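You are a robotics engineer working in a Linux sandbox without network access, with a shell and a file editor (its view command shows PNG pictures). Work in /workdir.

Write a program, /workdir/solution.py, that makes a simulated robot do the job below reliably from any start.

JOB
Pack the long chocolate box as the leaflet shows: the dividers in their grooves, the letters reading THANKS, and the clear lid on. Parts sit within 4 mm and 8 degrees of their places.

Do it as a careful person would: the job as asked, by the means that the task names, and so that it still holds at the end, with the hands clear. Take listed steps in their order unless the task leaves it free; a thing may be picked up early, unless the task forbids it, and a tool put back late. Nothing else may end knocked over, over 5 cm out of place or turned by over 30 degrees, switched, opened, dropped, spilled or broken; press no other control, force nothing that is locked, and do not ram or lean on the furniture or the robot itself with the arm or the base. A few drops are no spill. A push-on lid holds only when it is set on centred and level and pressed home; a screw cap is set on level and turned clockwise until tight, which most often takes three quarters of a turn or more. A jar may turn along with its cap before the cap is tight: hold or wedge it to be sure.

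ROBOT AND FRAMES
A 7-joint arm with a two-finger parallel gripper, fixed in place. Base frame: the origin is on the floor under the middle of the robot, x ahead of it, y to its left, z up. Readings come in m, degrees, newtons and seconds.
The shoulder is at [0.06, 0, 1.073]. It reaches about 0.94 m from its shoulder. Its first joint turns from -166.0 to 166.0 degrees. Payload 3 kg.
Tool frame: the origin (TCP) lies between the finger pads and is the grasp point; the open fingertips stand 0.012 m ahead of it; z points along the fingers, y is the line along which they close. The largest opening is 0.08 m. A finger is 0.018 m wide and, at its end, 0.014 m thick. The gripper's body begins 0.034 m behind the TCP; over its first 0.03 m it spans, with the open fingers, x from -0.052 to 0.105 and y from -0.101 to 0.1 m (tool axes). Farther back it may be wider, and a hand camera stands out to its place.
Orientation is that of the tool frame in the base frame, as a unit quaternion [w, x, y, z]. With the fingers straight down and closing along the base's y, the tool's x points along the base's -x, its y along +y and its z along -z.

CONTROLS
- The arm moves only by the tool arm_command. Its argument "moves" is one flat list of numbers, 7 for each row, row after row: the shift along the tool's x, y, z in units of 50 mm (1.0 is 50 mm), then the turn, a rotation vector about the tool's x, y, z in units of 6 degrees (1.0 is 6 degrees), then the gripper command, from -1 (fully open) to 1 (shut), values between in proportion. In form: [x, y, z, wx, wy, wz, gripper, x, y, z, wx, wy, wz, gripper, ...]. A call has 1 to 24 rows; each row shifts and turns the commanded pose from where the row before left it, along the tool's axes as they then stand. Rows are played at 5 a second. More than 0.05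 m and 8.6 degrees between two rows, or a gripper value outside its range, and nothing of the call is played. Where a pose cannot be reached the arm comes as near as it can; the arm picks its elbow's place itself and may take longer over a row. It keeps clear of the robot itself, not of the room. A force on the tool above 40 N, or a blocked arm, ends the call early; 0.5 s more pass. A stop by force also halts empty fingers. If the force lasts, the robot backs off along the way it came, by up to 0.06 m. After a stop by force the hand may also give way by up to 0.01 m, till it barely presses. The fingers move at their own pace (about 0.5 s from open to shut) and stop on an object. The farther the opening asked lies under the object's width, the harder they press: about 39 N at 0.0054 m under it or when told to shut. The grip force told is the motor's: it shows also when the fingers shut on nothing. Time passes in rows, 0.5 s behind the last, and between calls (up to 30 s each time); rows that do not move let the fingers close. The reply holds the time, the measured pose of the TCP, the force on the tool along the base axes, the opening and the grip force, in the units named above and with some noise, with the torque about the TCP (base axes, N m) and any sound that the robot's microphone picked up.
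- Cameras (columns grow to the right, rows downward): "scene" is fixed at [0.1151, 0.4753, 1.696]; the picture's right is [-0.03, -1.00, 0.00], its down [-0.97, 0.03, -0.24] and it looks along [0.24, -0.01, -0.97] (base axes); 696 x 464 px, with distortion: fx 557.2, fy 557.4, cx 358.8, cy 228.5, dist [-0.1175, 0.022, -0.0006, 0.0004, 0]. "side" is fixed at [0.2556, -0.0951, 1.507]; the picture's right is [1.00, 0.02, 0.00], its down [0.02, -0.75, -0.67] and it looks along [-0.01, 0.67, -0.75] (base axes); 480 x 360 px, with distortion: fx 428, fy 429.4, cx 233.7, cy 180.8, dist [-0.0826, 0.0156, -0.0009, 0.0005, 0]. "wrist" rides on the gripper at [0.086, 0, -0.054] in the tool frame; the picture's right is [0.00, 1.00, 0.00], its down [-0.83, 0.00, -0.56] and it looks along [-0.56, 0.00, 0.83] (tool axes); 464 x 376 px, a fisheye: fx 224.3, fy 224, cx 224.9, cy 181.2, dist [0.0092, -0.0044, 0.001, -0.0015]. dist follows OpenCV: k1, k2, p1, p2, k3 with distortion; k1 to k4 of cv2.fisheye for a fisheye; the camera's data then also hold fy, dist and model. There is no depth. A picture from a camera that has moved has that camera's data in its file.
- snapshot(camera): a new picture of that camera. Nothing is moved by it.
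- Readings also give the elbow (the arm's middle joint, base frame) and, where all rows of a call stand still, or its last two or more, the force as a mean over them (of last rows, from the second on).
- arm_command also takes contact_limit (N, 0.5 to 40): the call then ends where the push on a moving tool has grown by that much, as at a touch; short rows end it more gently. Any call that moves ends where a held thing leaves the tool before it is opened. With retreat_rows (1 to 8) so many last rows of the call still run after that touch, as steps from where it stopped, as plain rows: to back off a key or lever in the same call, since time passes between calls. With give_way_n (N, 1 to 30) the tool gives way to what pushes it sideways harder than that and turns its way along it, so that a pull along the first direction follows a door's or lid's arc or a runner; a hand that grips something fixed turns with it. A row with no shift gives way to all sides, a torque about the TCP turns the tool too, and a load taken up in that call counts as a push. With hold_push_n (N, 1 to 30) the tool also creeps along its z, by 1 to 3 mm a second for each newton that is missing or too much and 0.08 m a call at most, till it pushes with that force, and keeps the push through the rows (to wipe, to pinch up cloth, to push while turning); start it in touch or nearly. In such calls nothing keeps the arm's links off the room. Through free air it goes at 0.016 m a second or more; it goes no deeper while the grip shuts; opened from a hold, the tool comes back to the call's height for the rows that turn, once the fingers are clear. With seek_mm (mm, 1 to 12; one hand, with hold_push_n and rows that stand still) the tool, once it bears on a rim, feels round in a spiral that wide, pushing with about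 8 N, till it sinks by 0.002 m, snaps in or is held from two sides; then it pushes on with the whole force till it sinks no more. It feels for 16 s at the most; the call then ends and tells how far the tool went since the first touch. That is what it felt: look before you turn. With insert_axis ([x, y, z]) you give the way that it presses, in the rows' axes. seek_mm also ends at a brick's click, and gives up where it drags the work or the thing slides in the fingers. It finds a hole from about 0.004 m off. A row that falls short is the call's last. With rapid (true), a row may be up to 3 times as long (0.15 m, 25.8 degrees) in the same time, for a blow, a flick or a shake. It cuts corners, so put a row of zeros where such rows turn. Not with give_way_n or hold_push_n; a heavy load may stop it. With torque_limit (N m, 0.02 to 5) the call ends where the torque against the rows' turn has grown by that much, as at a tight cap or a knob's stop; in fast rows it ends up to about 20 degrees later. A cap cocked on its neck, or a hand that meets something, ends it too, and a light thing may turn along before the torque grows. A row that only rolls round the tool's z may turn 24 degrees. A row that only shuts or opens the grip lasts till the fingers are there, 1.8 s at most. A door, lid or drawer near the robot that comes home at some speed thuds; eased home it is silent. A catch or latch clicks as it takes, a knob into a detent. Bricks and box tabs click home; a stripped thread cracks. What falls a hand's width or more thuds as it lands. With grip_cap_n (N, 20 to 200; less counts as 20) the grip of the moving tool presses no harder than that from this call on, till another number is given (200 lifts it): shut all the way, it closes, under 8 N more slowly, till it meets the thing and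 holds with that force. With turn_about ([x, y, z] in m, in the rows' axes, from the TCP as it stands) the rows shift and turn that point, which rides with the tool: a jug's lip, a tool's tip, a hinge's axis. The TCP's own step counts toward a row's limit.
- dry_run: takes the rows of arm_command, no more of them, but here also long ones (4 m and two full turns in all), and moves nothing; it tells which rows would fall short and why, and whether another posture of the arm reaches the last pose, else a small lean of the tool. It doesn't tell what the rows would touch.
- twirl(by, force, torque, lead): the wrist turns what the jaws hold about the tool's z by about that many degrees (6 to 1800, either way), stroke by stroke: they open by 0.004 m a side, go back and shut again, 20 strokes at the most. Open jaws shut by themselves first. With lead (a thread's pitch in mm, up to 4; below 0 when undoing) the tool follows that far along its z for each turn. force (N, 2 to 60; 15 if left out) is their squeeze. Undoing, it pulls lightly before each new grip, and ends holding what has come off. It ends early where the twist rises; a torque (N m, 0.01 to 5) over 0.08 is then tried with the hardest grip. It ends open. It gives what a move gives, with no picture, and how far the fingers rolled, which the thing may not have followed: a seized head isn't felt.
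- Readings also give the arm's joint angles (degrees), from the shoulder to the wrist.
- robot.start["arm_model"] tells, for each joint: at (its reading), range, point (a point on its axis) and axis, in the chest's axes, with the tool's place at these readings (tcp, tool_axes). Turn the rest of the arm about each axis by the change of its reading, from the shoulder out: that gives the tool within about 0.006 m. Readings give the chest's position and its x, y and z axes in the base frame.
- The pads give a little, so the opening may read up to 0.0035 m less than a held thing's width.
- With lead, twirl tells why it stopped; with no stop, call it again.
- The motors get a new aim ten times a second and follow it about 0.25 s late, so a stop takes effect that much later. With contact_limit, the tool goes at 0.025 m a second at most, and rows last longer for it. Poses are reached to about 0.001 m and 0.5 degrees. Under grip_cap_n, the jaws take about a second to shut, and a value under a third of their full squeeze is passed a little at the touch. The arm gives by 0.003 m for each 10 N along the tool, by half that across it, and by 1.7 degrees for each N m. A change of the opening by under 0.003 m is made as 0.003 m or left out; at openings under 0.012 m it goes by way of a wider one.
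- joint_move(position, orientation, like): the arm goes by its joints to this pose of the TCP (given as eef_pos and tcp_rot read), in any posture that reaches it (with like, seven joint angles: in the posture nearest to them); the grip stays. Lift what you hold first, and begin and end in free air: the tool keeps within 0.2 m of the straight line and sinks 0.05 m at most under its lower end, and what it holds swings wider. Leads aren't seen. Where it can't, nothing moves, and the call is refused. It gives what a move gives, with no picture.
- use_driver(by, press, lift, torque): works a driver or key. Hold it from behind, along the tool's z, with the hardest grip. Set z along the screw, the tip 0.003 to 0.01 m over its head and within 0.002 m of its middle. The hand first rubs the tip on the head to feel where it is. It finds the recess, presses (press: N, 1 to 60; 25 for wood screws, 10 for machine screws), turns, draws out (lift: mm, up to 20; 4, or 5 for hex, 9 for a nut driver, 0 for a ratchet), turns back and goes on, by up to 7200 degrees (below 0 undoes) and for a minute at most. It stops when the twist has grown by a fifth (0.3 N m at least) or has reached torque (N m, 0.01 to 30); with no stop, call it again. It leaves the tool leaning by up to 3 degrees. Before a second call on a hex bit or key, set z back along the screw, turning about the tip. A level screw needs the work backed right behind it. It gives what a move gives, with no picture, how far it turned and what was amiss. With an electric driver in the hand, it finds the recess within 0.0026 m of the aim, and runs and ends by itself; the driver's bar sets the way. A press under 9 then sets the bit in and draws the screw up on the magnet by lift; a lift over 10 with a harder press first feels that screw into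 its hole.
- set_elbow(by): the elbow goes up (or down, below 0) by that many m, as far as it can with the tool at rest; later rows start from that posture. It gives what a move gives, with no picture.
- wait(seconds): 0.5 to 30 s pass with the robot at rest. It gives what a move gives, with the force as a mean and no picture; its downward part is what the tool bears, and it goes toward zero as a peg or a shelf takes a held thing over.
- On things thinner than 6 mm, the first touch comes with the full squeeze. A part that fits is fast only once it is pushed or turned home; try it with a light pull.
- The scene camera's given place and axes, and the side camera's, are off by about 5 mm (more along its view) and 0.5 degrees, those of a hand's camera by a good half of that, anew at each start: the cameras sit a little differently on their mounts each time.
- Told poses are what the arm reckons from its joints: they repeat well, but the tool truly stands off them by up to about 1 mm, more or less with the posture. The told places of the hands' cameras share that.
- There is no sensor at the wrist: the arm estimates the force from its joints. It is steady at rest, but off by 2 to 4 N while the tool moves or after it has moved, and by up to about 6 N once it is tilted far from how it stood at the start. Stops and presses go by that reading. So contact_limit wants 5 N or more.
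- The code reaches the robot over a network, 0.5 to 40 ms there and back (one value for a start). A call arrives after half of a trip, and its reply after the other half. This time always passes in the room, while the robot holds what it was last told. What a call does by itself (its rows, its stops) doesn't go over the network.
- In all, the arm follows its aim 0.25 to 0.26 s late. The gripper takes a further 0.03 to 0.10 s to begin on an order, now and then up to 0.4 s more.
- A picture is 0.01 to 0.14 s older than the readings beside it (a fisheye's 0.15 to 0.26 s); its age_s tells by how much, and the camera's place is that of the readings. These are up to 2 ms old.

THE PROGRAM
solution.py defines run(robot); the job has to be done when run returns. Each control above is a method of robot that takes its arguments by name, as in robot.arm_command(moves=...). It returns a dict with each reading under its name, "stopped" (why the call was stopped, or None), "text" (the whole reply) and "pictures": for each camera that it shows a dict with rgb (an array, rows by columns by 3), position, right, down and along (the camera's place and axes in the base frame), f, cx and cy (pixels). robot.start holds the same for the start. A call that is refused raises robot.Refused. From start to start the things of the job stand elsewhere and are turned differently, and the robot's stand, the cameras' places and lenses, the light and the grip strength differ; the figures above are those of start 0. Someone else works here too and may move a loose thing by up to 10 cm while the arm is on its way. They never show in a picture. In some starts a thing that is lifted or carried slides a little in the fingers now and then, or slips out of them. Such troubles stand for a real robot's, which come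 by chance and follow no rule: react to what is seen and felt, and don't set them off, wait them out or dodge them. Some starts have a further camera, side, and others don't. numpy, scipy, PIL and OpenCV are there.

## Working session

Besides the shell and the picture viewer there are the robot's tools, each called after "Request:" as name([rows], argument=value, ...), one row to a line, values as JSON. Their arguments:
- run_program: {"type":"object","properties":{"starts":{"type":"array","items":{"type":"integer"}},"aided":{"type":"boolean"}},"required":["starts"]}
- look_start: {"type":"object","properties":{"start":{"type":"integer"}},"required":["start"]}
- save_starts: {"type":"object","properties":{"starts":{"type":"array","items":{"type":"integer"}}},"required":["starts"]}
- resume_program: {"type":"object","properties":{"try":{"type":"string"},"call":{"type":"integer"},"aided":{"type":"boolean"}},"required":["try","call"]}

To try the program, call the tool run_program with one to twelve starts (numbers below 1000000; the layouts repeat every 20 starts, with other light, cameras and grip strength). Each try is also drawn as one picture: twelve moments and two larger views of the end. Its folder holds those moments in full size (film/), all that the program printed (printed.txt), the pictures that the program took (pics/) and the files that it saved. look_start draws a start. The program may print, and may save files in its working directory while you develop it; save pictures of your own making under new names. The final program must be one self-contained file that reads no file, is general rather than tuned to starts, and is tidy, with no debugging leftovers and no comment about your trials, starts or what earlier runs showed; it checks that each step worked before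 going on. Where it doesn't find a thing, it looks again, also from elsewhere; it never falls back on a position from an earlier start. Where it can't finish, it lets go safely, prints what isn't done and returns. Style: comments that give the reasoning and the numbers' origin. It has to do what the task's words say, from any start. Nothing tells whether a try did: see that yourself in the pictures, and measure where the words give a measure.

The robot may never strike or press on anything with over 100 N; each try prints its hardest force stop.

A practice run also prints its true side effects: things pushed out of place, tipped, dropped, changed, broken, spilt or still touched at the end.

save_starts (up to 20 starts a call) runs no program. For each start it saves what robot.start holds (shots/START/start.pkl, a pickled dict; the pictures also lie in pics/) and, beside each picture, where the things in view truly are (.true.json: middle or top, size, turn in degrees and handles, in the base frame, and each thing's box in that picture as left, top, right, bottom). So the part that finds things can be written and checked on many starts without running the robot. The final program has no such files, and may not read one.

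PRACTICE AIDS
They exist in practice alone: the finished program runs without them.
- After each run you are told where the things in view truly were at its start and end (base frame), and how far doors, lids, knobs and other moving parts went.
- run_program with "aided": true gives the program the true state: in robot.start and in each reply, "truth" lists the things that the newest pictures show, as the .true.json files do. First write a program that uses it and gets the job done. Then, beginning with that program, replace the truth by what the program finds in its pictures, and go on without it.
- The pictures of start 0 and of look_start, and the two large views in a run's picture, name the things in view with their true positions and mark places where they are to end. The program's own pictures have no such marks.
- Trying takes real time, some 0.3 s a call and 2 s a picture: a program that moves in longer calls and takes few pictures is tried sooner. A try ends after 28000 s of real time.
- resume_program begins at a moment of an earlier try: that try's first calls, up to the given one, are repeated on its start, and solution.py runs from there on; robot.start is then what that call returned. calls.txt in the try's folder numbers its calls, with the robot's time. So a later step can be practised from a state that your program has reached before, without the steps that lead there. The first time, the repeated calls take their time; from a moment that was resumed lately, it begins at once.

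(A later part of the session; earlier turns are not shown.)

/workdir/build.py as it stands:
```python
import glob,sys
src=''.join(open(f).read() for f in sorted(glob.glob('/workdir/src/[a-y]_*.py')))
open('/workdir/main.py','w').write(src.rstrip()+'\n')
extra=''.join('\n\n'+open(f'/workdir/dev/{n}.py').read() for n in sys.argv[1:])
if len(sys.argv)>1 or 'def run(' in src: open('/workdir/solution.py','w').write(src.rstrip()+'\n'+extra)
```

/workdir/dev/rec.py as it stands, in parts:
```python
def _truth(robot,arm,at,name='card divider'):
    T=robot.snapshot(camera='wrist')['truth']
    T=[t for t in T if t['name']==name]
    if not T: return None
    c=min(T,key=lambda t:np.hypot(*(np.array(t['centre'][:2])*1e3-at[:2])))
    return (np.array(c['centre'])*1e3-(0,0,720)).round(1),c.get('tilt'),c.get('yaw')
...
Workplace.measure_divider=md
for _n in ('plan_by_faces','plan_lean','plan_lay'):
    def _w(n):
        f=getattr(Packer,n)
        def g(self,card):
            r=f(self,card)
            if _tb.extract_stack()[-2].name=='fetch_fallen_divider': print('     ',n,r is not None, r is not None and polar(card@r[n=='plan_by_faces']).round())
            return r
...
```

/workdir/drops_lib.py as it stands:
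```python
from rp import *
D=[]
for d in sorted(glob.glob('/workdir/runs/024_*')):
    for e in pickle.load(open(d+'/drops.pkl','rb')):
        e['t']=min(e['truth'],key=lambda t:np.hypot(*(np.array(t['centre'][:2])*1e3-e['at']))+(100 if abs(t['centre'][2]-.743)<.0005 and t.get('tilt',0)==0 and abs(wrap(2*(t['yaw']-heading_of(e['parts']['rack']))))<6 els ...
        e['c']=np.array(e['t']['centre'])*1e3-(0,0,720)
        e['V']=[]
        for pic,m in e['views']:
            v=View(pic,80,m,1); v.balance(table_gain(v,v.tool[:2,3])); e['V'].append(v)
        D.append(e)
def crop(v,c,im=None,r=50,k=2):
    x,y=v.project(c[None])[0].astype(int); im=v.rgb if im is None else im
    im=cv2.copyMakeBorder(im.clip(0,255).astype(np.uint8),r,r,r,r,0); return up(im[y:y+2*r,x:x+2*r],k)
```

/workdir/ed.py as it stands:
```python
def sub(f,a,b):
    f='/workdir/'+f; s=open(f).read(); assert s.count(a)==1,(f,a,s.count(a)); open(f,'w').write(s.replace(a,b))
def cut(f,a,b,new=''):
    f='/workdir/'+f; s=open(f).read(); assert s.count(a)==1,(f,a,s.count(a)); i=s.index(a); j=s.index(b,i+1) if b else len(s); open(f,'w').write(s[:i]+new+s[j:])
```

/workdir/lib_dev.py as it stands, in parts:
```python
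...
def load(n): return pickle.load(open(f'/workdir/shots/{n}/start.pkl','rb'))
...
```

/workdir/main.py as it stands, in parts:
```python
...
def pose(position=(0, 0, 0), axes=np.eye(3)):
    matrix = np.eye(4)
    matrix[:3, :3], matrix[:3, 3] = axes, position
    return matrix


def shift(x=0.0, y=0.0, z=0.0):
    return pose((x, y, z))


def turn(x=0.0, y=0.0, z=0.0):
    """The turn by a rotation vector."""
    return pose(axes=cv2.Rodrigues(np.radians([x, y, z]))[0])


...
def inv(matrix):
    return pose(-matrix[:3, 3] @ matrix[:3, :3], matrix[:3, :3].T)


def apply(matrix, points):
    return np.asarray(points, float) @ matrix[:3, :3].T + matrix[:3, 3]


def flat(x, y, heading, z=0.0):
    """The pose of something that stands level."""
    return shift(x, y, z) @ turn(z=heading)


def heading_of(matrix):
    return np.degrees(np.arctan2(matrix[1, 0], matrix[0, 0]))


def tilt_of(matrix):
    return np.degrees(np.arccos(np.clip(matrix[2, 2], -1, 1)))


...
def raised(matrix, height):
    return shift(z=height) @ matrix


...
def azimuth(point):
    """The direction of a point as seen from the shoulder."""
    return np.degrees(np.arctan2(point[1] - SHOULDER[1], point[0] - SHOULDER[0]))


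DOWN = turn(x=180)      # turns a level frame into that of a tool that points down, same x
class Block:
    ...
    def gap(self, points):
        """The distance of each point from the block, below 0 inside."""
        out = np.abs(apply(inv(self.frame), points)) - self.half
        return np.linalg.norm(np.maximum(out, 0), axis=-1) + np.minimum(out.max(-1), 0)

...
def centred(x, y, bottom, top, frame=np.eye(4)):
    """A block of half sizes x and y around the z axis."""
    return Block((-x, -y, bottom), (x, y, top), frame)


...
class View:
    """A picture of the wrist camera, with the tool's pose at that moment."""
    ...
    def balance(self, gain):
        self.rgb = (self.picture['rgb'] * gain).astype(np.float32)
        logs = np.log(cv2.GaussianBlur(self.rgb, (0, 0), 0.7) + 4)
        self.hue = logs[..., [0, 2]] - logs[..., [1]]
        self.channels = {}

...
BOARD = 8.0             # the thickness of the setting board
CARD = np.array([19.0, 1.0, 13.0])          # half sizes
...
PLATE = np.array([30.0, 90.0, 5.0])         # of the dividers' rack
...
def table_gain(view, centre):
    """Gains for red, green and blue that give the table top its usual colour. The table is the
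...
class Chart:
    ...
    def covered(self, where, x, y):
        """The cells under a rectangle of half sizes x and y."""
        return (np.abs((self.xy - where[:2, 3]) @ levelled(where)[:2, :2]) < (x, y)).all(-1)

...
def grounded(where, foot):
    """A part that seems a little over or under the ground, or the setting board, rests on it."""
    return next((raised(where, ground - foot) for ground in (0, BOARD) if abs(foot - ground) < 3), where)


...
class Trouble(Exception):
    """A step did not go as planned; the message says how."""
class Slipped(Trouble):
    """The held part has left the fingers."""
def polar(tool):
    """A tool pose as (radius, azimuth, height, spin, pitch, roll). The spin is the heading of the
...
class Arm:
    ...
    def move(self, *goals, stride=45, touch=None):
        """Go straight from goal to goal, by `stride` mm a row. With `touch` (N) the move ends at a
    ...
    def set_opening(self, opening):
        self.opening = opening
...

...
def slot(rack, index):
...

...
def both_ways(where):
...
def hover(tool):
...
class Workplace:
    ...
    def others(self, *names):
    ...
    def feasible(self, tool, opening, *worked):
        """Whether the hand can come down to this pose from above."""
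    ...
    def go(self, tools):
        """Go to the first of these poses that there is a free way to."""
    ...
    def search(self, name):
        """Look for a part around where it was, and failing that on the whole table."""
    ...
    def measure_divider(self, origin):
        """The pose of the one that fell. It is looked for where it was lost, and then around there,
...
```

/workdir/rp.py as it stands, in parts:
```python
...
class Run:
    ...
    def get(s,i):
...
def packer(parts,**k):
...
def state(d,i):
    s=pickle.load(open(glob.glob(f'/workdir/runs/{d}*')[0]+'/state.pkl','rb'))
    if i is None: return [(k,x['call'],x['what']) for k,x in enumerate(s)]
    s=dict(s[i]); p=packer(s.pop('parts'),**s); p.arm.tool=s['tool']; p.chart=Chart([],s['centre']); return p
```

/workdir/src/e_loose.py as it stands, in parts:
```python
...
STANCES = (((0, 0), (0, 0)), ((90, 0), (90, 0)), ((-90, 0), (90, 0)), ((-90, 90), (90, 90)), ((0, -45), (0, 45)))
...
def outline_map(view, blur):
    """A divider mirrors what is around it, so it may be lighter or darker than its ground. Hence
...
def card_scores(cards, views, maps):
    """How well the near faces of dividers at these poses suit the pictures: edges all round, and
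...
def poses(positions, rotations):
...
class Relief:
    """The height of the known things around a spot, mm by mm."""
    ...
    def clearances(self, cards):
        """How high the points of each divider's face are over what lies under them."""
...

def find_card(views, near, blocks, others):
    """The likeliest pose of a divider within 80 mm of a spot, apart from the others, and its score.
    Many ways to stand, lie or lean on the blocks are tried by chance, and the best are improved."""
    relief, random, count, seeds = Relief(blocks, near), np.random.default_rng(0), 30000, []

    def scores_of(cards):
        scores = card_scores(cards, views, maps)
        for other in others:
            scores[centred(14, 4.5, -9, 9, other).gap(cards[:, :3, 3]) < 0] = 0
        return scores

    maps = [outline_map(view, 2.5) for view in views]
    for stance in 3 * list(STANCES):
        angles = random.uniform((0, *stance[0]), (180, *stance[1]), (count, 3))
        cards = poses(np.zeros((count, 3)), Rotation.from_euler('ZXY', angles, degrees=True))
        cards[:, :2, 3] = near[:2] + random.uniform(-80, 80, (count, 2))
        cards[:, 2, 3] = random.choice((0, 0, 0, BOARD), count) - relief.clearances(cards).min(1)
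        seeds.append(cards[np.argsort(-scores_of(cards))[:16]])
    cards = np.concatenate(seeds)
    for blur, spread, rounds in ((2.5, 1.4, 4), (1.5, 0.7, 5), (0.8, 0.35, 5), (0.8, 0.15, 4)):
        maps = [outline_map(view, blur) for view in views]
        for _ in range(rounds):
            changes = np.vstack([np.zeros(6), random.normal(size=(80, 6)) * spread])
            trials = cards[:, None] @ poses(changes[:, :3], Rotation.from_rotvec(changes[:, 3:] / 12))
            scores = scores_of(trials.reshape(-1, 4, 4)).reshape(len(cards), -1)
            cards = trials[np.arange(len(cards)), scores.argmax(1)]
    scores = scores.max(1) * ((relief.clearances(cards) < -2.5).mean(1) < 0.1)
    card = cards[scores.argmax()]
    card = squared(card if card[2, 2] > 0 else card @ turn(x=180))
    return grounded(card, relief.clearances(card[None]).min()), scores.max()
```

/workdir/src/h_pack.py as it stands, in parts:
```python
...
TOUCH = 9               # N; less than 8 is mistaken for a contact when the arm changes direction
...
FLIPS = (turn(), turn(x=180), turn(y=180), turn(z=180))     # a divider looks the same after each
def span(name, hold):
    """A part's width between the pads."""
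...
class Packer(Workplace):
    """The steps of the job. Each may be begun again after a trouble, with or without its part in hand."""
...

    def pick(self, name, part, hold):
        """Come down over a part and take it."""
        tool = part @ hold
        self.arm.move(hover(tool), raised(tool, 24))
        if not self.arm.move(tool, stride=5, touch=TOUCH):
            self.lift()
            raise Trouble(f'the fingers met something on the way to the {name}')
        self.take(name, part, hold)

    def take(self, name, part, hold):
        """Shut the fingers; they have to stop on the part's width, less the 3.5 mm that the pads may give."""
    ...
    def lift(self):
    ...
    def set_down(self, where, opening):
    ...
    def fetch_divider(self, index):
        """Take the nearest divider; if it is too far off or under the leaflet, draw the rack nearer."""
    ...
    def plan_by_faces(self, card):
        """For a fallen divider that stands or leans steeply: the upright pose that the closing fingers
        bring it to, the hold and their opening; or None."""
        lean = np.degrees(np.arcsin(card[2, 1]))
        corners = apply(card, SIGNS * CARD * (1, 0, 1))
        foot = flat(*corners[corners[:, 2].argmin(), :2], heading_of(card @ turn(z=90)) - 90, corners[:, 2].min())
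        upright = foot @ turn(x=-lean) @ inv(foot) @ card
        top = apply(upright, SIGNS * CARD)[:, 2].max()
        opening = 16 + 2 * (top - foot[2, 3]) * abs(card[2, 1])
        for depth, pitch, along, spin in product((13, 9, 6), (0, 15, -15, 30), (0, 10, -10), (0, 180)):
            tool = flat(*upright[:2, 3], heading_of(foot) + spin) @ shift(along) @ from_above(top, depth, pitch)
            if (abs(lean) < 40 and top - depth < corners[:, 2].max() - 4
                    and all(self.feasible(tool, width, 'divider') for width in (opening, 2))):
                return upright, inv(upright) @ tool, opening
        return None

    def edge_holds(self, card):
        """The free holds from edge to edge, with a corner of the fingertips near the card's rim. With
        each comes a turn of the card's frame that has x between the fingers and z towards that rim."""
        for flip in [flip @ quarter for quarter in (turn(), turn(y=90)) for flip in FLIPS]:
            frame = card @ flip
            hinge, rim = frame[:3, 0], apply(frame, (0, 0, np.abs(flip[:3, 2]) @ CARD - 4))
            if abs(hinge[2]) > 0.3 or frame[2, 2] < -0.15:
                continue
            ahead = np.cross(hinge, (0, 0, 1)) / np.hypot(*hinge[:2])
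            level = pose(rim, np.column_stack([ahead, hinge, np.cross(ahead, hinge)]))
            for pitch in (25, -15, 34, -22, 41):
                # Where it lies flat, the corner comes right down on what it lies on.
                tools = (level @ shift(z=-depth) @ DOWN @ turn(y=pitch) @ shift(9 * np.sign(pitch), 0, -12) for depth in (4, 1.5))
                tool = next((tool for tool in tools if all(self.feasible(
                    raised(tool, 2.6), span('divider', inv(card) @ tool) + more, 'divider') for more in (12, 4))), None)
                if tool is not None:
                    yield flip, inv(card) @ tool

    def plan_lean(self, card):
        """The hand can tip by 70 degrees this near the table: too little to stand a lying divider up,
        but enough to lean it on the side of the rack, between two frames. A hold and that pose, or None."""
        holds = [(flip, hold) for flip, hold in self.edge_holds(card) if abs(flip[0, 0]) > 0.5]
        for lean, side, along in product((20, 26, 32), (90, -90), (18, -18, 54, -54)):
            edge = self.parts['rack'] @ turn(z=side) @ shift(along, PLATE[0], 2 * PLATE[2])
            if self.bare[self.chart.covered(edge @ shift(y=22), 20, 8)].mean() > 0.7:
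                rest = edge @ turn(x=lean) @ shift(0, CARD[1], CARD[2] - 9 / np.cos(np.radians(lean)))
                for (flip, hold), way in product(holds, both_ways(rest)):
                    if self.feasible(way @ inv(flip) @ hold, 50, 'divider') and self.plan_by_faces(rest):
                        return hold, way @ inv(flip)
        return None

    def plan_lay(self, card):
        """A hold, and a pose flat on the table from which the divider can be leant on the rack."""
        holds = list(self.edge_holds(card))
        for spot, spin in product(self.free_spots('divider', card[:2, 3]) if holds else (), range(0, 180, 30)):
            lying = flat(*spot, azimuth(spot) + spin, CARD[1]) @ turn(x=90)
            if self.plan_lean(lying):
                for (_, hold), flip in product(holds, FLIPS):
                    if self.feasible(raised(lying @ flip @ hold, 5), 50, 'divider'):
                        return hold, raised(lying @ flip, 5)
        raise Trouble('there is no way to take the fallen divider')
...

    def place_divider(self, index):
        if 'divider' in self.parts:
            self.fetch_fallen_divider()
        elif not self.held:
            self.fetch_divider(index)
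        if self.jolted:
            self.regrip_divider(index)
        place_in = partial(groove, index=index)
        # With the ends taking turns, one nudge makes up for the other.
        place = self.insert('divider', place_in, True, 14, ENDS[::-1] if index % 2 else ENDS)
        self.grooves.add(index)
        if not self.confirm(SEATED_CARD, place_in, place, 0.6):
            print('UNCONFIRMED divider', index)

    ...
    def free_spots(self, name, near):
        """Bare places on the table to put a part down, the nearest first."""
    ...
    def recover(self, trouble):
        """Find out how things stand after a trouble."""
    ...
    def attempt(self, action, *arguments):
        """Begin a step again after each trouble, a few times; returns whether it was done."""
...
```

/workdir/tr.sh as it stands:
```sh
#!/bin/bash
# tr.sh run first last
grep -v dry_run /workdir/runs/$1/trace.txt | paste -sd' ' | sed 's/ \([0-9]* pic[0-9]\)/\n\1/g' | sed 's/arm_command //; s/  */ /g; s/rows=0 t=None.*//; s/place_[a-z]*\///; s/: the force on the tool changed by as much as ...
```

```bash
cd /workdir && ./tr.sh 025_start116 49 66; echo; grep -n "passed its limit" runs/025_start106/trace.txt | cut -c1-260; ./tr.sh 025_start106 160 180;  ./tr.sh 025_start106 313 322
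```

```text
49 pic12 snapshot fetch_fallen_divider/md/measure_divider/close_views/look_from 
50 pic13 snapshot fetch_fallen_divider/md/_truth 
51 pic12 fetch_fallen_divider/set_opening rows=2 t=74.7 p=[0.385, -0.0299, 0.8101] f=[2.0, -1.2, -0.2] w=0.0499 
53 pic12 fetch_fallen_divider/go rows=16 t=78.5 p=[0.4214, -0.0645, 0.7953] f=[0.2, 0.2, -0.4] w=0.0499 miss [ 0.4 -0.1 -0.1 0. -0.1 0.1]
54 pic12 fetch_fallen_divider/pick rows=3 t=79.6 p=[0.4216, -0.0644, 0.7584] f=[0.6, 0.5, -0.4] w=0.0499 miss [ 0.1 0.1 0.2 -0. -0.1 -0.2]
55 pic12 fetch_fallen_divider/pick rows=6 t=81.3 p=[0.4226, -0.0649, 0.7348] f=[1.6, -1.6, 3.3] w=0.0499 miss [-0.4 0.6 -0.8 0.1 -0.1 -0.1]
56 pic12 fetch_fallen_divider/pick/take/set_opening rows=2 t=82.9 p=[0.4226, -0.0651, 0.7348] f=[0.2, -1.2, 3.8] w=0.0372 
57 pic12 fetch_fallen_divider/lift rows=6 t=84.6 p=[0.4222, -0.0655, 0.7943] f=[0.2, -0.9, -2.2] w=0.0372 miss [-0.5 -0.6 0.5 0.1 0.1 -0.1]
59 pic12 fetch_fallen_divider/set_down/lower/go rows=15 t=88.2 p=[0.5008, -0.1014, 0.7949] f=[1.6, -1.2, 0.1] w=0.037 miss [ 0.1 -0.5 0.1 0. -0.1 -0.1]
60 pic12 fetch_fallen_divider/set_down/lower rows=2 t=89.1 p=[0.5002, -0.1011, 0.7616] f=[1.2, -0.3, -0.8] w=0.037 miss [ 0.4 0.1 -0.1 -0. -0. -0.1]
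61 pic12 fetch_fallen_divider/set_down/lower rows=6 t=90.8 p=[0.5001, -0.1011, 0.7479] f=[0.9, -1.3, 1.1] w=0.037 miss [ 0.3 0.2 -0.4 -0. -0. -0.1]
62 pic12 fetch_fallen_divider/set_down/release/set_opening rows=2 t=92.0 p=[0.5001, -0.101, 0.7479] f=[0.6, -1.3, 1.9] w=0.0499 
63 pic12 fetch_fallen_divider/set_down/release/lift rows=5 t=93.5 p=[0.5009, -0.1009, 0.7947] f=[0.5, -0.6, -0.3] w=0.0499 miss [-0.5 -0.4 0.6 0. -0. 0.1]
64 pic12 fetch_fallen_divider/set_opening rows=2 t=94.6 p=[0.5007, -0.101, 0.7947] f=[0.5, -0.5, -0.3] w=0.0799 
66 pic12 fetch_fallen_divider/md/measure_divider/close_views/look_from/go rows=4 t=96.0 p=[0.5803, -0.1122, 0.8096] f=[1.9, -1.1, -0.1] w=0.0799 miss [ 0.1 -0.8 0.4 -0. 0.1 0.4]

250:177 pic32 arm_command place_divider/fetch_fallen_divider/pick/move rows=6 t=293.9 p=[0.4966, 0.3294, 0.7345] f=[0.4, 0.8, -0.1] w=0.0498 stopped in row 6: the force on the tool passed its limit at 40 N (the readings are from after the stop); the commanded 
451:319 pic56 arm_command place_divider/fetch_fallen_divider/pick/move rows=6 t=502.9 p=[0.5196, 0.4239, 0.7346] f=[0.6, 0.8, 0.3] w=0.0498 stopped in row 6: the force on the tool passed its limit at 40 N (the readings are from after the stop); the commanded p
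161 pic28 fetch_fallen_divider/md/measure_divider/close_views/look_from/go rows=4 t=263.3 p=[0.5414, 0.408, 0.8103] f=[0.6, -0.3, 0.1] w=0.0801 miss [-0.3 -0.7 -0.3 -0. 0.3 0. ]
162 pic29 snapshot fetch_fallen_divider/md/measure_divider/close_views/look_from 
164 pic29 fetch_fallen_divider/md/measure_divider/close_views/look_from/go rows=5 t=264.9 p=[0.4319, 0.39, 0.81] f=[1.2, 0.6, 1.1] w=0.0801 miss [-0.4 0.2 0. 0.1 0.2 0. ]
165 pic30 snapshot fetch_fallen_divider/md/measure_divider/close_views/look_from 
167 pic30 fetch_fallen_divider/md/measure_divider/close_views/look_from/go rows=4 t=266.5 p=[0.5472, 0.3421, 0.8097] f=[0.9, 0.7, 0.6] w=0.0801 miss [ 0.6 -0.7 0.3 -0.1 -0.1 -0. ]
168 pic31 snapshot fetch_fallen_divider/md/measure_divider/close_views/look_from 
170 pic31 fetch_fallen_divider/md/measure_divider/close_views/look_from/go rows=5 t=268.1 p=[0.4474, 0.3267, 0.8095] f=[1.4, 0.7, -0.6] w=0.0801 miss [-0.4 0.3 0.5 0. -0.2 -0. ]
171 pic32 snapshot fetch_fallen_divider/md/measure_divider/close_views/look_from 
172 pic33 snapshot fetch_fallen_divider/md/_truth 
173 pic32 fetch_fallen_divider/set_opening rows=2 t=289.9 p=[0.4475, 0.3266, 0.8095] f=[1.3, 0.8, -0.1] w=0.0498 
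175 pic32 fetch_fallen_divider/go rows=3 t=291.0 p=[0.4969, 0.3303, 0.7952] f=[0.3, 0.4, -0.2] w=0.0498 miss [-0.6 0.1 -0.1 0.1 -0.1 0.3]
176 pic32 fetch_fallen_divider/pick rows=3 t=292.1 p=[0.4969, 0.3296, 0.7573] f=[0.6, 0.9, 0.5] w=0.0498 miss [ 0.2 0.2 0.1 -0.4 -0. -0.2]
177 pic32 fetch_fallen_divider/pick rows=6 t=293.9 p=[0.4966, 0.3294, 0.7345] f=[0.4, 0.8, -0.1] w=0.0498 stopped in row 6: the force on the tool passed its limit at 40 N (the readings are from after the stop); the comma
178 pic32 fetch_fallen_divider/set_opening rows=2 t=295.1 p=[0.4966, 0.3294, 0.7344] f=[0.4, 0.5, -0.1] w=0.0798 
180 pic32 fetch_fallen_divider/md/measure_divider/close_views/look_from/go rows=5 t=296.6 p=[0.5439, 0.3909, 0.81] f=[0.6, 0.6, -0.3] w=0.0798 miss [ 0.4 -0.3 0. 0.1 0.2 -0.1]
313 pic56 snapshot fetch_fallen_divider/md/measure_divider/close_views/look_from 
314 pic57 snapshot fetch_fallen_divider/md/_truth 
315 pic56 fetch_fallen_divider/set_opening rows=2 t=498.9 p=[0.4756, 0.4036, 0.8101] f=[0.4, 0.0, -0.3] w=0.0498 
317 pic56 fetch_fallen_divider/go rows=3 t=500.0 p=[0.52, 0.4238, 0.795] f=[0.4, 0.5, -0.2] w=0.0498 miss [ 0.3 0.3 -0.1 0. 0.1 -0.1]
318 pic56 fetch_fallen_divider/pick rows=3 t=501.1 p=[0.5197, 0.4245, 0.7572] f=[0.6, 0.3, 0.3] w=0.0498 miss [-0.3 0.5 0.5 -0. 0.1 -0.3]
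319 pic56 fetch_fallen_divider/pick rows=6 t=502.9 p=[0.5196, 0.4239, 0.7346] f=[0.6, 0.8, 0.3] w=0.0498 stopped in row 6: the force on the tool passed its limit at 40 N (the readings are from after the stop); the comman
320 pic56 fetch_fallen_divider/set_opening rows=2 t=504.0 p=[0.5197, 0.4238, 0.7347] f=[0.9, 1.3, -0.6] w=0.0798 
322 pic56 fetch_fallen_divider/md/measure_divider/close_views/look_from/go rows=5 t=505.7 p=[0.5666, 0.4856, 0.8101] f=[0.5, 0.5, 0.3] w=0.0798 miss [-0.3 0.5 -0.1 0.2 0.3 -0.1]
```

```bash
cd /workdir && cat > dev/lean.py <<'E'
def _run(robot):
    p=Packer(robot); arm=p.arm; p.attempt(p.survey)
    p.fetch_divider(0)
    at=p.free_spots('divider',p.parts['rack'][:2,3])[0]
    p.go(flat(*at,azimuth(at)+s,50)@DOWN@turn(x=10) for s in (200,250,150)); p.recover(Slipped('x'))
    def T(s): print(s,_truth(robot,arm,arm.tool[:3,3]),arm.width,arm.force)
    card=p.measure_divider(p.origin)
    hold,goal=p.plan_lean(card)
    print('goal',goal[:3,3].round(1),np.degrees(np.arcsin(goal[2,1])).round(),'in rack',apply(inv(p.parts['rack']),goal[:3,3]).round(1),polar(card@hold).round(),polar(goal@hold).round())
    arm.set_opening(50); p.go([hover(card@hold)]); arm.move(raised(card@hold,3)); arm.move(raised(card@hold,.8),stride=.5,touch=9); T('down'); p.take('divider',card,hold); T('shut'); p.lift(); T('up')
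    tool=goal@inv(p.grip); p.go([hover(tool)]); T('over'); arm.move(raised(tool,14)); T('14'); arm.move(raised(tool,4),stride=3); T('4'); arm.move(tool,stride=1); T('0')
    arm.set_opening(50); T('open'); p.held=None; p.lift(); T('end')
    print([ (t['centre'],t['yaw']) for t in robot.snapshot(camera='wrist')['truth'] if 'rack' in t['name']], p.parts['rack'][:3,3],heading_of(p.parts['rack']))
E
python build.py log rec lean && python -c "import solution"
```

```text
(no output)
```

Request:
run_program(starts=[116,119], aided=true)

```text
start 116: the program ran to its end; ended at 92 s after 73 calls; force stops 0; side effects: none; picture: runs/026_start116/film.png
truly, at the start (base frame, m): long chocolate box middle [0.401, -0.257, 0.729], turned -136.0 degrees; card divider middle [0.458, 0.023, 0.743], turned -144.0 degrees; card divider middle [0.479, -0.006, 0.743], turned -144.0 degrees; card divider middle [0.5, -0.035, 0.743], turned -144.0 degrees; card divider middle [0.521, -0.064, 0.743], turned -144.0 degrees; card divider middle [0.542, -0.094, 0.743], turned -144.0 degrees; pink letter chocolate middle [0.176, -0.271, 0.732], turned -7.0 degrees; yellow letter chocolate middle [0.321, -0.239, 0.732], turned -98.0 degrees; green letter chocolate middle [0.226, -0.228, 0.732], turned -35.0 degrees; blue letter chocolate middle [0.347, -0.518, 0.732], turned 13.0 degrees; orange letter chocolate middle [0.403, -0.352, 0.732], turned 140.0 degrees; purple letter chocolate middle [0.334, -0.125, 0.732], turned -16.0 degrees; clear chocolate box lid middle [0.505, -0.334, 0.736], turned -134.0 degrees; divider rack middle [0.5, -0.035, 0.729], turned -144.0 degrees; chocolate leaflet middle [0.593, -0.471, 0.853], turned -135.0 degrees
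truly, at the end (base frame, m): long chocolate box middle [0.401, -0.257, 0.729], turned -136.0 degrees; card divider middle [0.547, -0.023, 0.721], turned -54.0 degrees; card divider middle [0.479, -0.007, 0.743], turned -144.0 degrees; card divider middle [0.5, -0.036, 0.743], turned -144.0 degrees; card divider middle [0.521, -0.065, 0.743], turned -144.0 degrees; card divider middle [0.542, -0.094, 0.743], turned -144.0 degrees; pink letter chocolate middle [0.176, -0.271, 0.732], turned -7.0 degrees; yellow letter chocolate middle [0.321, -0.239, 0.732], turned -98.0 degrees; green letter chocolate middle [0.226, -0.228, 0.732], turned -35.0 degrees; blue letter chocolate middle [0.347, -0.518, 0.732], turned 13.0 degrees; orange letter chocolate middle [0.403, -0.352, 0.732], turned 140.0 degrees; purple letter chocolate middle [0.334, -0.125, 0.732], turned -16.0 degrees; clear chocolate box lid middle [0.505, -0.334, 0.736], turned -134.0 degrees; divider rack middle [0.5, -0.036, 0.729], turned -144.0 degrees; chocolate leaflet middle [0.593, -0.471, 0.853], turned -135.0 degrees
truly, parts that move: top small-parts cabinet drawer slides from 0 (shut) to 315 (open) mm: 0 at the start, 0 to 0 on the way, 0 at the end
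   card [419.9 -57.5   1. ] lean 90.0 x up -0.0 pic 12 call 47 truth (array([421., -58.,   1.]), 90, -169.0)
goal [534.  -32.5  12. ] 26.0 in rack [-29.6  18.   13.1] [363.  -8.  14. 109. -22.   0.] [482.  -3.  22. 219.  42.   0.]
down (array([421., -58.,   1.]), 90, -169.0) 50.4 [ 1.3 -2.5  1.1]
shut (array([421., -58.,   1.]), 90, -169.0) 37.0 [ 1.  -2.2 -0.5]
up (array([421., -57.,  61.]), 90, -169.0) 37.0 [ 1.8 -2.2  1. ]
over (array([535., -32.,  64.]), 26, -54.0) 37.0 [ 0.6 -2.9 -1. ]
14 (array([535., -31.,  25.]), 26, -54.0) 37.0 [-0.3 -0.7 -0.4]
4 (array([534., -32.,  15.]), 25, -54.0) 37.0 [ 1.4 -1.1 -0.1]
0 (array([534., -32.,  12.]), 26, -54.0) 37.0 [ 0.2 -1.   2.1]
open (array([547., -23.,   1.]), 90, -54.0) 49.9 [ 1.3 -1.3 -0.9]
end (array([547., -23.,   1.]), 90, -54.0) 49.9 [ 0.6 -2.  -1.4]
[([0.5, -0.036, 0.729], -144.0)] [499.42271467 -35.14696843  -1.13416079] -144.2225232255541

start 119: the program ran to its end; ended at 98 s after 72 calls; force stops 0; side effects: none; picture: runs/026_start119/film.png
truly, at the start (base frame, m): long chocolate box middle [0.507, 0.18, 0.729], turned -90.0 degrees; card divider middle [0.494, 0.387, 0.743], turned -96.0 degrees; card divider middle [0.53, 0.383, 0.743], turned -96.0 degrees; card divider middle [0.565, 0.379, 0.743], turned -96.0 degrees; card divider middle [0.601, 0.375, 0.743], turned -96.0 degrees; card divider middle [0.637, 0.371, 0.743], turned -96.0 degrees; pink letter chocolate middle [0.435, 0.057, 0.732], turned 101.0 degrees; yellow letter chocolate middle [0.427, 0.254, 0.732], turned 167.0 degrees; green letter chocolate middle [0.639, -0.129, 0.739], turned -136.0 degrees; blue letter chocolate middle [0.612, 0.27, 0.732], turned 36.0 degrees; orange letter chocolate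 middle [0.588, 0.128, 0.732], turned -164.0 degrees; purple letter chocolate middle [0.583, 0.061, 0.732], turned -176.0 degrees; clear chocolate box lid middle [0.693, 0.173, 0.736], turned -90.0 degrees; setting board middle [0.55, -0.062, 0.724], turned -87.0 degrees
truly, at the end (base frame, m): long chocolate box middle [0.507, 0.18, 0.729], turned -90.0 degrees; card divider middle [0.553, 0.426, 0.721], turned -6.0 degrees; card divider middle [0.53, 0.383, 0.743], turned -96.0 degrees; card divider middle [0.566, 0.379, 0.743], turned -96.0 degrees; card divider middle [0.601, 0.375, 0.743], turned -96.0 degrees; card divider middle [0.637, 0.371, 0.743], turned -96.0 degrees; pink letter chocolate middle [0.435, 0.057, 0.732], turned 101.0 degrees; yellow letter chocolate middle [0.427, 0.254, 0.732], turned 167.0 degrees; green letter chocolate middle [0.639, -0.129, 0.739], turned -136.0 degrees; blue letter chocolate middle [0.612, 0.27, 0.732], turned 36.0 degrees; orange letter chocolate middle [0.588, 0.128, 0.732], turned -164.0 degrees; purple letter chocolate middle [0.583, 0.061, 0.732], turned -176.0 degrees; clear chocolate box lid middle [0.693, 0.173, 0.736], turned -90.0 degrees; divider rack middle [0.566, 0.379, 0.729], turned -96.0 degrees; chocolate leaflet middle [0.843, 0.158, 0.853], turned -91.0 degrees
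truly, parts that move: top small-parts cabinet drawer slides from 0 (shut) to 315 (open) mm: 0 at the start, 0 to 0 on the way, 0 at the end
   card [418.8 397.4   1. ] lean 90.0 x up 0.0 pic 12 call 47 truth (array([418., 397.,   1.]), 90, -116.0)
goal [551.3 410.9  11.2] 26.0 in rack [-29.6 -18.   13.1] [534.  48.  14. 105. -22.  -0.] [647.  40.  22. 223.  42.  -0.]
down (array([418., 397.,   1.]), 90, -116.0) 50.0 [ 2.  -1.2 -1.7]
shut (array([419., 397.,   1.]), 90, -117.0) 37.0 [ 1.8 -1.  -2.1]
up (array([419., 397.,  61.]), 90, -117.0) 37.0 [ 0.4 -0.7  0.8]
over (array([551., 411.,  64.]), 26, -7.0) 37.0 [ 0.9  0.4 -0.6]
14 (array([551., 410.,  25.]), 26, -6.0) 37.0 [ 2.3  0.4 -2.4]
4 (array([551., 411.,  15.]), 26, -6.0) 37.0 [ 1.8  0.2 -1.2]
0 (array([552., 411.,  12.]), 27, -7.0) 37.0 [ 1.9  0.8 -0.1]
open (array([553., 426.,   1.]), 90, -6.0) 50.0 [ 1.   1.1 -2. ]
end (array([553., 426.,   1.]), 90, -6.0) 50.0 [ 0.3 -1.2 -2.2]
[([0.566, 0.379, 0.729], -96.0)] [565.97681304 379.57949655  -1.89208452] -96.20421695422131
```

```bash
cd /workdir && cat > mkcards.py <<'E'
from rp import *
import re
from drops_lib import D
C=[]
for i,e in enumerate(D):
    p=packer(e['parts'],slots=e['slots'])
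    known=[slot(p.parts['rack'],k) for k in p.slots]
    for t in e['truth']:
        if t is not e['t']: known.append(flat(*(np.array(t['centre'][:2])*1e3),t['yaw'],t['centre'][2]*1e3-720)@turn(x=t.get('tilt',0)))
    C.append(dict(views=e['views'],near=np.r_[e['at'],10],parts=e['parts'],slots=e['slots'],known=known,c=e['c'],tilt=e['t'].get('tilt',0),tag=f'd{i}'))
for d in sorted(glob.glob('runs/025_*')):
    r=Run(d[5:]); snaps=[l for l in open(d+'/trace.txt') if ' snapshot ' in l]
    calls=[int(l.split()[0]) for l in snaps]; st=pickle.load(open(d+'/state.pkl','rb'))[-1]; seen=set()
    for l in open(d+'/printed.txt'):
        m=re.search(r'card \[(.*?)\].*call (\d+) truth \(array\(\[(.*?)\]\), (\d+)',l)
        if not m: continue
        c=np.array([float(x) for x in m[3].split(',')]); k=calls.index(int(m[2]))+1
        if tuple(c) in seen: continue
        seen.add(tuple(c)); parts={n:w for n,w in st['parts'].items() if n!='divider'}
        C.append(dict(views=[(r.P[j],st['mount']) for j in range(k-3,k+1)],near=c+(5,-5,0),parts=parts,slots=st['slots'],known=[slot(parts['rack'],k) for k in st['slots']],c=c,tilt=int(m[4]),tag=d[-3:]+':'+m[2]))
pickle.dump(C,open('cardset.pkl','wb')); print(len(C))
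E
cat > tcards.py <<'E'
from rp import *
from multiprocessing import Pool
import sys
C=pickle.load(open('cardset.pkl','rb'))
def one(i):
    e=C[i]; V=[]
    for pic,m in e['views']:
        v=View(pic,80,m,1); v.balance(table_gain(v,v.tool[:2,3])); V.append(v)
    p=packer(e['parts'],slots=e['slots'])
    card,score=find_card(V,e['near'],p.others('divider','leaflet'),e['known'])
    lean=abs(np.degrees(np.arcsin(card[2,1])))
    return f"{e['tag']:8} {score:.2f} miss {(card[:3,3]-e['c']).round(1)} z {e['c'][2]:.0f} lean {lean:.0f} true {min(e['tilt'],180-e['tilt'])}"+(' <<<' if np.linalg.norm(card[:3,3]-e['c'])>2.5 or abs(lean-min(e['tilt'],180-e['tilt']))>4 else '')
if __name__=='__main__':
    cv2.setNumThreads(1)
    with Pool(os.cpu_count()) as P: print('\n'.join(P.map(one,[int(a) for a in sys.argv[1:]] or range(len(C)))))
E
nproc; python mkcards.py && python - <<'E'
from ed import *
f='src/e_loose.py'
cut(f,"def find_card(",None,'''def find_card(views, near, blocks, others):
    """The likeliest pose of a divider within 80 mm of a spot, apart from the others, and its score.
    Many ways to stand, lie or lean on the blocks are tried by chance, and the best are improved."""
    relief, random, count, seeds = Relief(blocks, near), np.random.default_rng(0), 30000, []

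    def scores_of(cards):
        scores = card_scores(cards, views, maps)
        for other in others:
            scores[centred(14, 4.5, -9, 9, other).gap(cards[:, :3, 3]) < 0] = 0
        return scores

    maps = [outline_map(view, 2.5) for view in views]
    for stance in 3 * STANCES:
        angles = random.uniform((0, *stance[0]), (180, *stance[1]), (count, 3))
        cards = poses(np.zeros((count, 3)), Rotation.from_euler('ZXY', angles, degrees=True))
        cards[:, :2, 3] = near[:2] + random.uniform(-80, 80, (count, 2))
        cards[:, 2, 3] = random.choice((0, 0, 0, BOARD), count) - relief.clearances(cards).min(1)
        seeds.append(cards[np.argsort(-scores_of(cards))[:16]])
    cards = np.concatenate(seeds)
    # One that stands or lies stays so. The others are freer to suit chance edges, so they count less.
    aslant = np.repeat([first != last for first, last in 3 * STANCES], 16)
    freedom = np.where(aslant[:, None, None], 1, (1, 1, 0.15, 0, 0, 1))
    for blur, spread, rounds in ((2.5, 1.4, 4), (1.5, 0.7, 5), (0.8, 0.35, 5), (0.8, 0.15, 4)):
        maps = [outline_map(view, blur) for view in views]
        for _ in range(rounds):
            changes = (freedom * np.vstack([np.zeros(6), random.normal(size=(80, 6)) * spread])).reshape(-1, 6)
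            starts = cards.repeat(81, 0)
            trials = poses(starts[:, :3, 3] + changes[:, :3],
                           Rotation.from_rotvec(changes[:, 3:] / 12) * Rotation.from_matrix(starts[:, :3, :3]))
            scores = scores_of(trials).reshape(-1, 81)
            cards = trials[81 * np.arange(len(cards)) + scores.argmax(1)]
    scores = scores.max(1) * ((relief.clearances(cards) < -2.5).mean(1) < 0.1)
    best = np.argmax(scores * (1 - 0.15 * aslant))
    return grounded(cards[best], relief.clearances(cards[best, None]).min()), scores[best]
''')
E
python build.py log && time OMP_NUM_THREADS=1 python tcards.py
```

```text
2
44
d0       0.29 miss [ 1.4 -0.1  0.1] z 23 lean 0 true 0
d1       0.31 miss [ 1.  -0.7 -1. ] z 17 lean 0 true 0
d2       0.35 miss [ 0.1 -0.1  0. ] z 13 lean 0 true 0
d3       0.39 miss [ 0.7  1.1 -0.1] z 12 lean 60 true 68 <<<
d4       0.33 miss [ 1.  -0.3 -1. ] z 19 lean 90 true 90
d5       0.33 miss [ 0.3 -0.2  0. ] z 6 lean 68 true 65
d6       0.31 miss [-0.6  0.  -0.2] z 25 lean 2 true 32 <<<
d7       0.39 miss [0.1 0.7 0. ] z 13 lean 0 true 0
d8       0.35 miss [ 0.   0.4 -0.9] z 17 lean 74 true 87 <<<
d9       0.17 miss [-26.2 -71.4  11.4] z 5 lean 0 true 90 <<<
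d10      0.36 miss [-0.5  0.2 -0.8] z 11 lean nan true 90
d11      0.28 miss [-0.2  0.8 -0. ] z 19 lean 90 true 90
d12      0.41 miss [-0.7 -0.3  0. ] z 13 lean 0 true 0
d13      0.36 miss [-0.2 -0.3 -0.6] z 19 lean 90 true 90
d14      0.32 miss [-0.2  0.8 -0. ] z 31 lean 0 true 0
d15      0.29 miss [ 1.4 -0.7 -1.7] z 23 lean 0 true 0
d16      0.38 miss [ 0.2  0.8 -1.8] z 17 lean 0 true 0
d17      0.39 miss [0.7 0.2 0. ] z 13 lean 0 true 0
d18      0.29 miss [-0.6  0.5 -1. ] z 23 lean 0 true 0
d19      0.32 miss [ 0.7 -0.6 -1.8] z 31 lean 0 true 0
104:49   0.32 miss [1.1 1.2 0.7] z 22 lean 24 true 25
104:76   0.44 miss [-0.5 -0.9  0.2] z 6 lean 67 true 66
106:49   0.53 miss [0.7 1.1 0. ] z 1 lean 90 true 90
106:76   0.56 miss [0.1 0.3 0. ] z 1 lean 90 true 90
106:103  0.33 miss [0.1 0.7 0. ] z 1 lean nan true 90
106:144  0.33 miss [-0.6  0.3  0. ] z 1 lean 90 true 90
106:171  0.53 miss [-0.4  0.3  0. ] z 1 lean 90 true 90
106:264  0.54 miss [-0.5  0.2  0. ] z 1 lean 90 true 90
106:354  0.41 miss [-0.4  0.8  0. ] z 1 lean nan true 90
106:408  0.35 miss [ 0.2 -0.3  0. ] z 1 lean nan true 90
116:49   0.54 miss [-0.6  0.3  0. ] z 1 lean nan true 90
116:76   0.56 miss [-1.   0.2  0. ] z 1 lean nan true 90
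116:103  0.32 miss [-1.  -0.2  0. ] z 1 lean nan true 90
116:152  0.35 miss [-0.1 -0.4 -0.3] z 1 lean 90 true 90
116:179  0.56 miss [-0.8 -0.3  0. ] z 1 lean nan true 90
119:49   0.61 miss [0.8 0.5 0. ] z 1 lean 90 true 90
119:76   0.56 miss [0.3 0.3 0. ] z 1 lean nan true 90
119:103  0.32 miss [-0.2 -0.8  0. ] z 1 lean 90 true 90
119:152  0.30 miss [ 0.2 -0.1  0. ] z 1 lean nan true 90
119:196  0.40 miss [-0.1  0.8  0. ] z 1 lean 90 true 90
119:243  0.39 miss [ 0.3 -0.3  0.5] z 7 lean 61 true 61
119:270  0.42 miss [0.6 0.2 0.1] z 7 lean 62 true 61
119:297  0.41 miss [-0.1 -0.  -0.1] z 7 lean 63 true 61
119:363  0.35 miss [ 0.4 -1.5  6.2] z 1 lean 76 true 90 <<</workdir/tcards.py:11: RuntimeWarning: invalid value encountered in arcsin
  lean=abs(np.degrees(np.arcsin(card[2,1])))
/workdir/tcards.py:11: RuntimeWarning: invalid value encountered in arcsin
  lean=abs(np.degrees(np.arcsin(card[2,1])))

real	6m11.758s
user	10m49.555s
sys	0m20.463s
```

```bash
cd /workdir && python - <<'E'
from ed import *
f='src/h_pack.py'
sub(f,"lean = np.degrees(np.arcsin(card[2, 1]))","lean = np.degrees(np.arctan2(card[2, 1], np.hypot(*card[:2, 1])))")
sub(f,"def pick(self, name, part, hold):","def pick(self, name, part, hold, stride=5):")
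sub(f,"self.arm.move(tool, stride=5, touch=TOUCH):\n            self.lift()","self.arm.move(tool, stride=stride, touch=TOUCH):\n            self.lift()")
cut(f,"    def edge_holds(self","    def place_divider(",'''    def edge_holds(self, card):
        """The free holds from edge to edge, with a corner of the fingertips near the card's rim. With
        each comes a turn of the card's frame that has x between the fingers and z towards that rim."""
        for flip in [flip @ quarter for quarter in (turn(), turn(y=90)) for flip in FLIPS]:
            frame, rim = card @ flip, np.abs(flip[:3, 2]) @ CARD
            hinge, rise = frame[:3, 0], frame[2, 2]
            if abs(hinge[2]) > 0.3 or rise < -0.15:
                continue
            ahead = np.cross(hinge, (0, 0, 1)) / np.hypot(*hinge[:2])
            axes = np.column_stack([ahead, hinge, np.cross(ahead, hinge)])
            for pitch in (25, -15, 35, -22, 10):
                # Where the card lies flat, the corner comes right down on what it lies on.
                tools = (raised(pose(apply(frame, (0, 0, rim - inset)), axes), -depth) @ DOWN @ turn(y=pitch)
                         @ shift(9 * np.sign(pitch), 0, -12) for depth in (4, 1.5)[int(rise < 0.15):] for inset in (4, 8))
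                width = 2 * np.abs(flip[:3, 0]) @ CARD
                tool = next((tool for tool in tools if all(
                    self.feasible(raised(tool, 2.6), width + more, 'divider') for more in (12, 0))), None)
                if tool is not None:
                    yield flip, inv(card) @ tool

    def resting_poses(self, stage, near):
        """Where to let go of a divider: upright (0), leaning on the side of the rack (1) or flat (2)."""
        if stage == 1:      # between two frames, and at 27 degrees: a steeper one slides off
            for side, along in product((90, -90), (18, -18, 54, -54)):
                edge = self.parts['rack'] @ turn(z=side) @ shift(along, PLATE[0], 2 * PLATE[2] + 1.5)
                if self.bare[self.chart.covered(edge @ shift(y=22), 20, 8)].mean() > 0.7:
                    yield edge @ turn(x=63) @ shift(0, CARD[1], -8.5)
        else:
            for spot, spin in product(self.free_spots('divider', near)[:6], range(0, 360, 30)):
                yield flat(*spot, azimuth(spot) + spin, 6 if stage else CARD[2] + 0.5) @ turn(x=45 * stage)

    def plan_by_edges(self, card, stage):
        """This near the table the hand can tip by some 70 degrees: too little to stand a lying divider
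        up at once. A hold and a pose of that stage, from which it can go on to the next; or None."""
        holds = [(flip, hold) for flip, hold in self.edge_holds(card) if stage == 2 or abs(flip[0, 0]) > 0.5]
        for rest in self.resting_poses(stage, card[:2, 3]) if holds else ():
            plans = ((hold, way @ inv(flip)) for way in both_ways(rest) for flip, hold in holds)
            plan = next(((hold, goal) for hold, goal in plans
                         if tilt_of(goal @ hold @ DOWN) < 55 and self.feasible(goal @ hold, 50, 'divider')), None)
            if plan and (stage == 0 or self.plan_by_edges(raised(plan[1], -5 * (stage == 2)), stage - 1)):
                return plan
        return None

    def fetch_fallen_divider(self):
        """Only a divider that lies too flat to be taken by its faces is taken by its edges."""
        for _ in range(5):
            self.arm.set_opening(80)
            card = self.measure_divider(self.origin)
            plan = self.plan_by_faces(card)
            if plan:
                upright, hold, opening = plan
                self.arm.set_opening(opening)
                self.go([hover(upright @ hold)])
                self.pick('divider', upright, hold)
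                self.jolted = True
                self.lift()
                return
            plan = next(filter(None, (self.plan_by_edges(card, stage) for stage in range(3))), None)
            if plan is None:
                raise Trouble('there is no way to take the fallen divider')
            hold, goal = plan
            self.arm.set_opening(span('divider', hold) + 12)
            self.go([hover(card @ hold)])
            self.pick('divider', card, hold, stride=0.6)    # slowly, since the fingertips will touch
            self.lift()
            self.set_down(goal, span('divider', hold) + 12)
        raise Trouble('the fallen divider could not be stood up')

''')
sub('dev/rec.py',"('plan_by_faces','plan_lean','plan_lay')","('plan_by_faces','plan_by_edges')")
sub('dev/rec.py',"""        def g(self,card):
            r=f(self,card)
            if _tb.extract_stack()[-2].name=='fetch_fallen_divider': print('     ',n,r is not None, r is not None and polar(card@r[n=='plan_by_faces']).round())""",
"""        def g(self,card,*a):
            r=f(self,card,*a)
            if r is not None and _tb.extract_stack()[-2].name!='plan_by_edges': print('     ',n[8:],*a,polar(card@r[n=='plan_by_faces'])[2:5].round(), a and polar(r[1]@r[0])[2:5].round())""")
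E
python build.py log rec && cat > tplan.py <<'E'
from rp import *
import time
for d in ('025_start104','025_start106','025_start116','025_start119'):
    p=state(d,-1); p.parts.pop('divider',None)
    spot=p.free_spots('divider',p.parts['rack'][:2,3])[0]
    for card in [flat(*spot,h,1)@turn(x=90) for h in (0,60,120)]+[p.parts['rack']@shift(0,18,11)@turn(x=90),p.parts['box']@shift(0,0,19)@turn(z=90)@turn(x=90),p.parts['box']@shift(0,0,5)@turn(x=90),p.parts['rack']@shift(44,0,1)@turn(z=90)@turn(x=90)]:
        t=time.time(); out=[]
        for k in range(3):
            for stage in range(3):
                r=p.plan_by_edges(card,stage)
                if r: break
            if not r: out.append(None); break
            out.append((stage,polar(card@r[0])[4].round(),polar(r[1]@r[0])[4].round())); card=raised(r[1],-5*(stage==2))
            if stage==0: out.append(p.plan_by_faces(card) is not None); break
        print(d,[tuple(map(float,o)) if isinstance(o,tuple) else o for o in out],round(time.time()-t,1))
E
python tplan.py
```

```text
025_start104 [(2.0, 25.0, 25.0), (1.0, 10.0, 37.0), (0.0, -22.0, 41.0), True] 6.9
025_start104 [(2.0, 25.0, 25.0), (1.0, 10.0, 37.0), (0.0, -22.0, 41.0), True] 6.9
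025_start104 [(2.0, 10.0, 10.0), (1.0, 10.0, 37.0), (0.0, -22.0, 41.0), True] 12.5
025_start104 [(2.0, 10.0, 10.0), (1.0, -22.0, 5.0), (0.0, -22.0, 41.0), True] 7.5
025_start104 [(2.0, 10.0, 10.0), (1.0, -15.0, 12.0), (0.0, -22.0, 41.0), True] 25.6
025_start104 [(2.0, 10.0, 10.0), (1.0, -15.0, 12.0), (0.0, -22.0, 41.0), True] 19.6
025_start104 [(2.0, 10.0, 10.0), (1.0, 10.0, 37.0), (0.0, -22.0, 41.0), True] 6.3
025_start106 [(2.0, 25.0, 25.0), (1.0, 10.0, 37.0), (0.0, -22.0, 41.0), True] 6.6
025_start106 [(2.0, 25.0, 25.0), (1.0, 10.0, 37.0), (0.0, -22.0, 41.0), True] 9.7
025_start106 [(2.0, 25.0, 25.0), (1.0, 10.0, 37.0), (0.0, -22.0, 41.0), True] 7.1
025_start106 [(2.0, 10.0, 10.0), (1.0, -15.0, 12.0), (0.0, -22.0, 41.0), True] 17.3
025_start106 [(2.0, 10.0, 10.0), (1.0, -15.0, 12.0), (0.0, -22.0, 41.0), True] 2.9
025_start106 [(2.0, 10.0, 10.0), (1.0, -15.0, 12.0), (0.0, -22.0, 41.0), True] 2.8
025_start106 [(2.0, 10.0, 10.0), (1.0, -15.0, 12.0), (0.0, -22.0, 41.0), True] 11.9
025_start116 [(2.0, -15.0, -15.0), (1.0, -15.0, 12.0), (0.0, -22.0, 41.0), True] 1.4
025_start116 [(2.0, 10.0, 10.0), (1.0, -15.0, 12.0), (0.0, -22.0, 41.0), True] 1.3
025_start116 [(2.0, 25.0, 25.0), (1.0, -15.0, 12.0), (0.0, -22.0, 41.0), True] 1.4
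025_start116 [(2.0, 10.0, 10.0), (1.0, -15.0, 12.0), (0.0, -22.0, 41.0), True] 1.4
025_start116 [(2.0, 25.0, 25.0), (1.0, -22.0, 5.0), (0.0, -22.0, 41.0), True] 13.7
025_start116 [(2.0, 10.0, 10.0), (1.0, -22.0, 5.0), (0.0, -22.0, 41.0), True] 10.6
025_start116 [None] 0.2
025_start119 [(1.0, -15.0, 12.0), (0.0, -22.0, 41.0), True] 0.8
025_start119 [(2.0, 25.0, 25.0), (1.0, -22.0, 5.0), (0.0, -22.0, 41.0), True] 2.3
025_start119 [(2.0, 25.0, 25.0), (1.0, -22.0, 5.0), (0.0, -22.0, 41.0), True] 1.6
025_start119 [(2.0, 10.0, 10.0), (1.0, -22.0, 5.0), (0.0, -22.0, 41.0), True] 1.4
025_start119 [(2.0, 10.0, 10.0), (1.0, -22.0, 5.0), (0.0, -22.0, 41.0), True] 5.3
025_start119 [(2.0, 10.0, 10.0), (1.0, -22.0, 5.0), (0.0, -22.0, 41.0), True] 4.2
025_start119 [None] 0.1
```

```bash
cd /workdir && cat > t.py <<'E'
from rp import *
p=state('025_start106',-1); p.parts.pop('divider',None)
spot=p.free_spots('divider',p.parts['rack'][:2,3])[0]
card=flat(*spot,0,1)@turn(x=90); print(spot)
for flip,hold in p.edge_holds(card): print(flip[0,0].round(),polar(card@hold).round())
r=p.plan_by_edges(card,2); print(r[1].round(2))
for rest in p.resting_poses(1,spot): print(rest[:3,3].round(1), p.plan_by_edges(rest,0) is not None, [p.plan_by_edges(rest@f,0) is not None for f in FLIPS])
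E
python t.py
```

```text
[516.69317929 294.87116196]
1.0 [537.  32.  14. 238.  25.  -0.]
1.0 [542.  33.  13. 237. -15.  -0.]
1.0 [539.  32.  14. 238.  35.  -0.]
1.0 [535.  31.  13. 239.  10.  -0.]
1.0 [552.  34.  13. 236. -15.  -0.]
1.0 [545.  33.  13. 237.  10.  -0.]
0.0 [559.  32.  14. 328.  25.  -0.]
0.0 [557.  32.  14. 328.  35.  -0.]
0.0 [562.  32.  13. 328.  10.  -0.]
0.0 [561.  32.  13. 148. -15.  -0.]
0.0 [551.  32.  13. 148.  10.  -0.]
-0.0 [525.  34.  13. 146.  10.  -0.]
-0.0 [534.  34.  14. 326.  25.  -0.]
-0.0 [531.  34.  14. 326.  35.  -0.]
-0.0 [537.  33.  13. 327.  10.  -0.]
[[  0.87  -0.     0.49 616.69]
 [  0.49   0.    -0.87 314.87]
 [  0.     1.     0.     6.  ]
 [  0.     0.     0.     1.  ]]
[520.3 420.9   8.2] True [True, True, True, True]
[484.7 415.5   8.2] True [True, True, True, True]
[555.9 426.2   8.2] True [True, True, True, True]
[449.1 410.2   8.2] True [True, True, True, True]
[496.  340.3   8.2] False [False, False, False, False]
[531.6 345.7   8.2] False [False, False, False, False]
[460.4 335.    8.2] False [False, False, False, False]
[567.2 351.    8.2] False [False, False, False, False]
```

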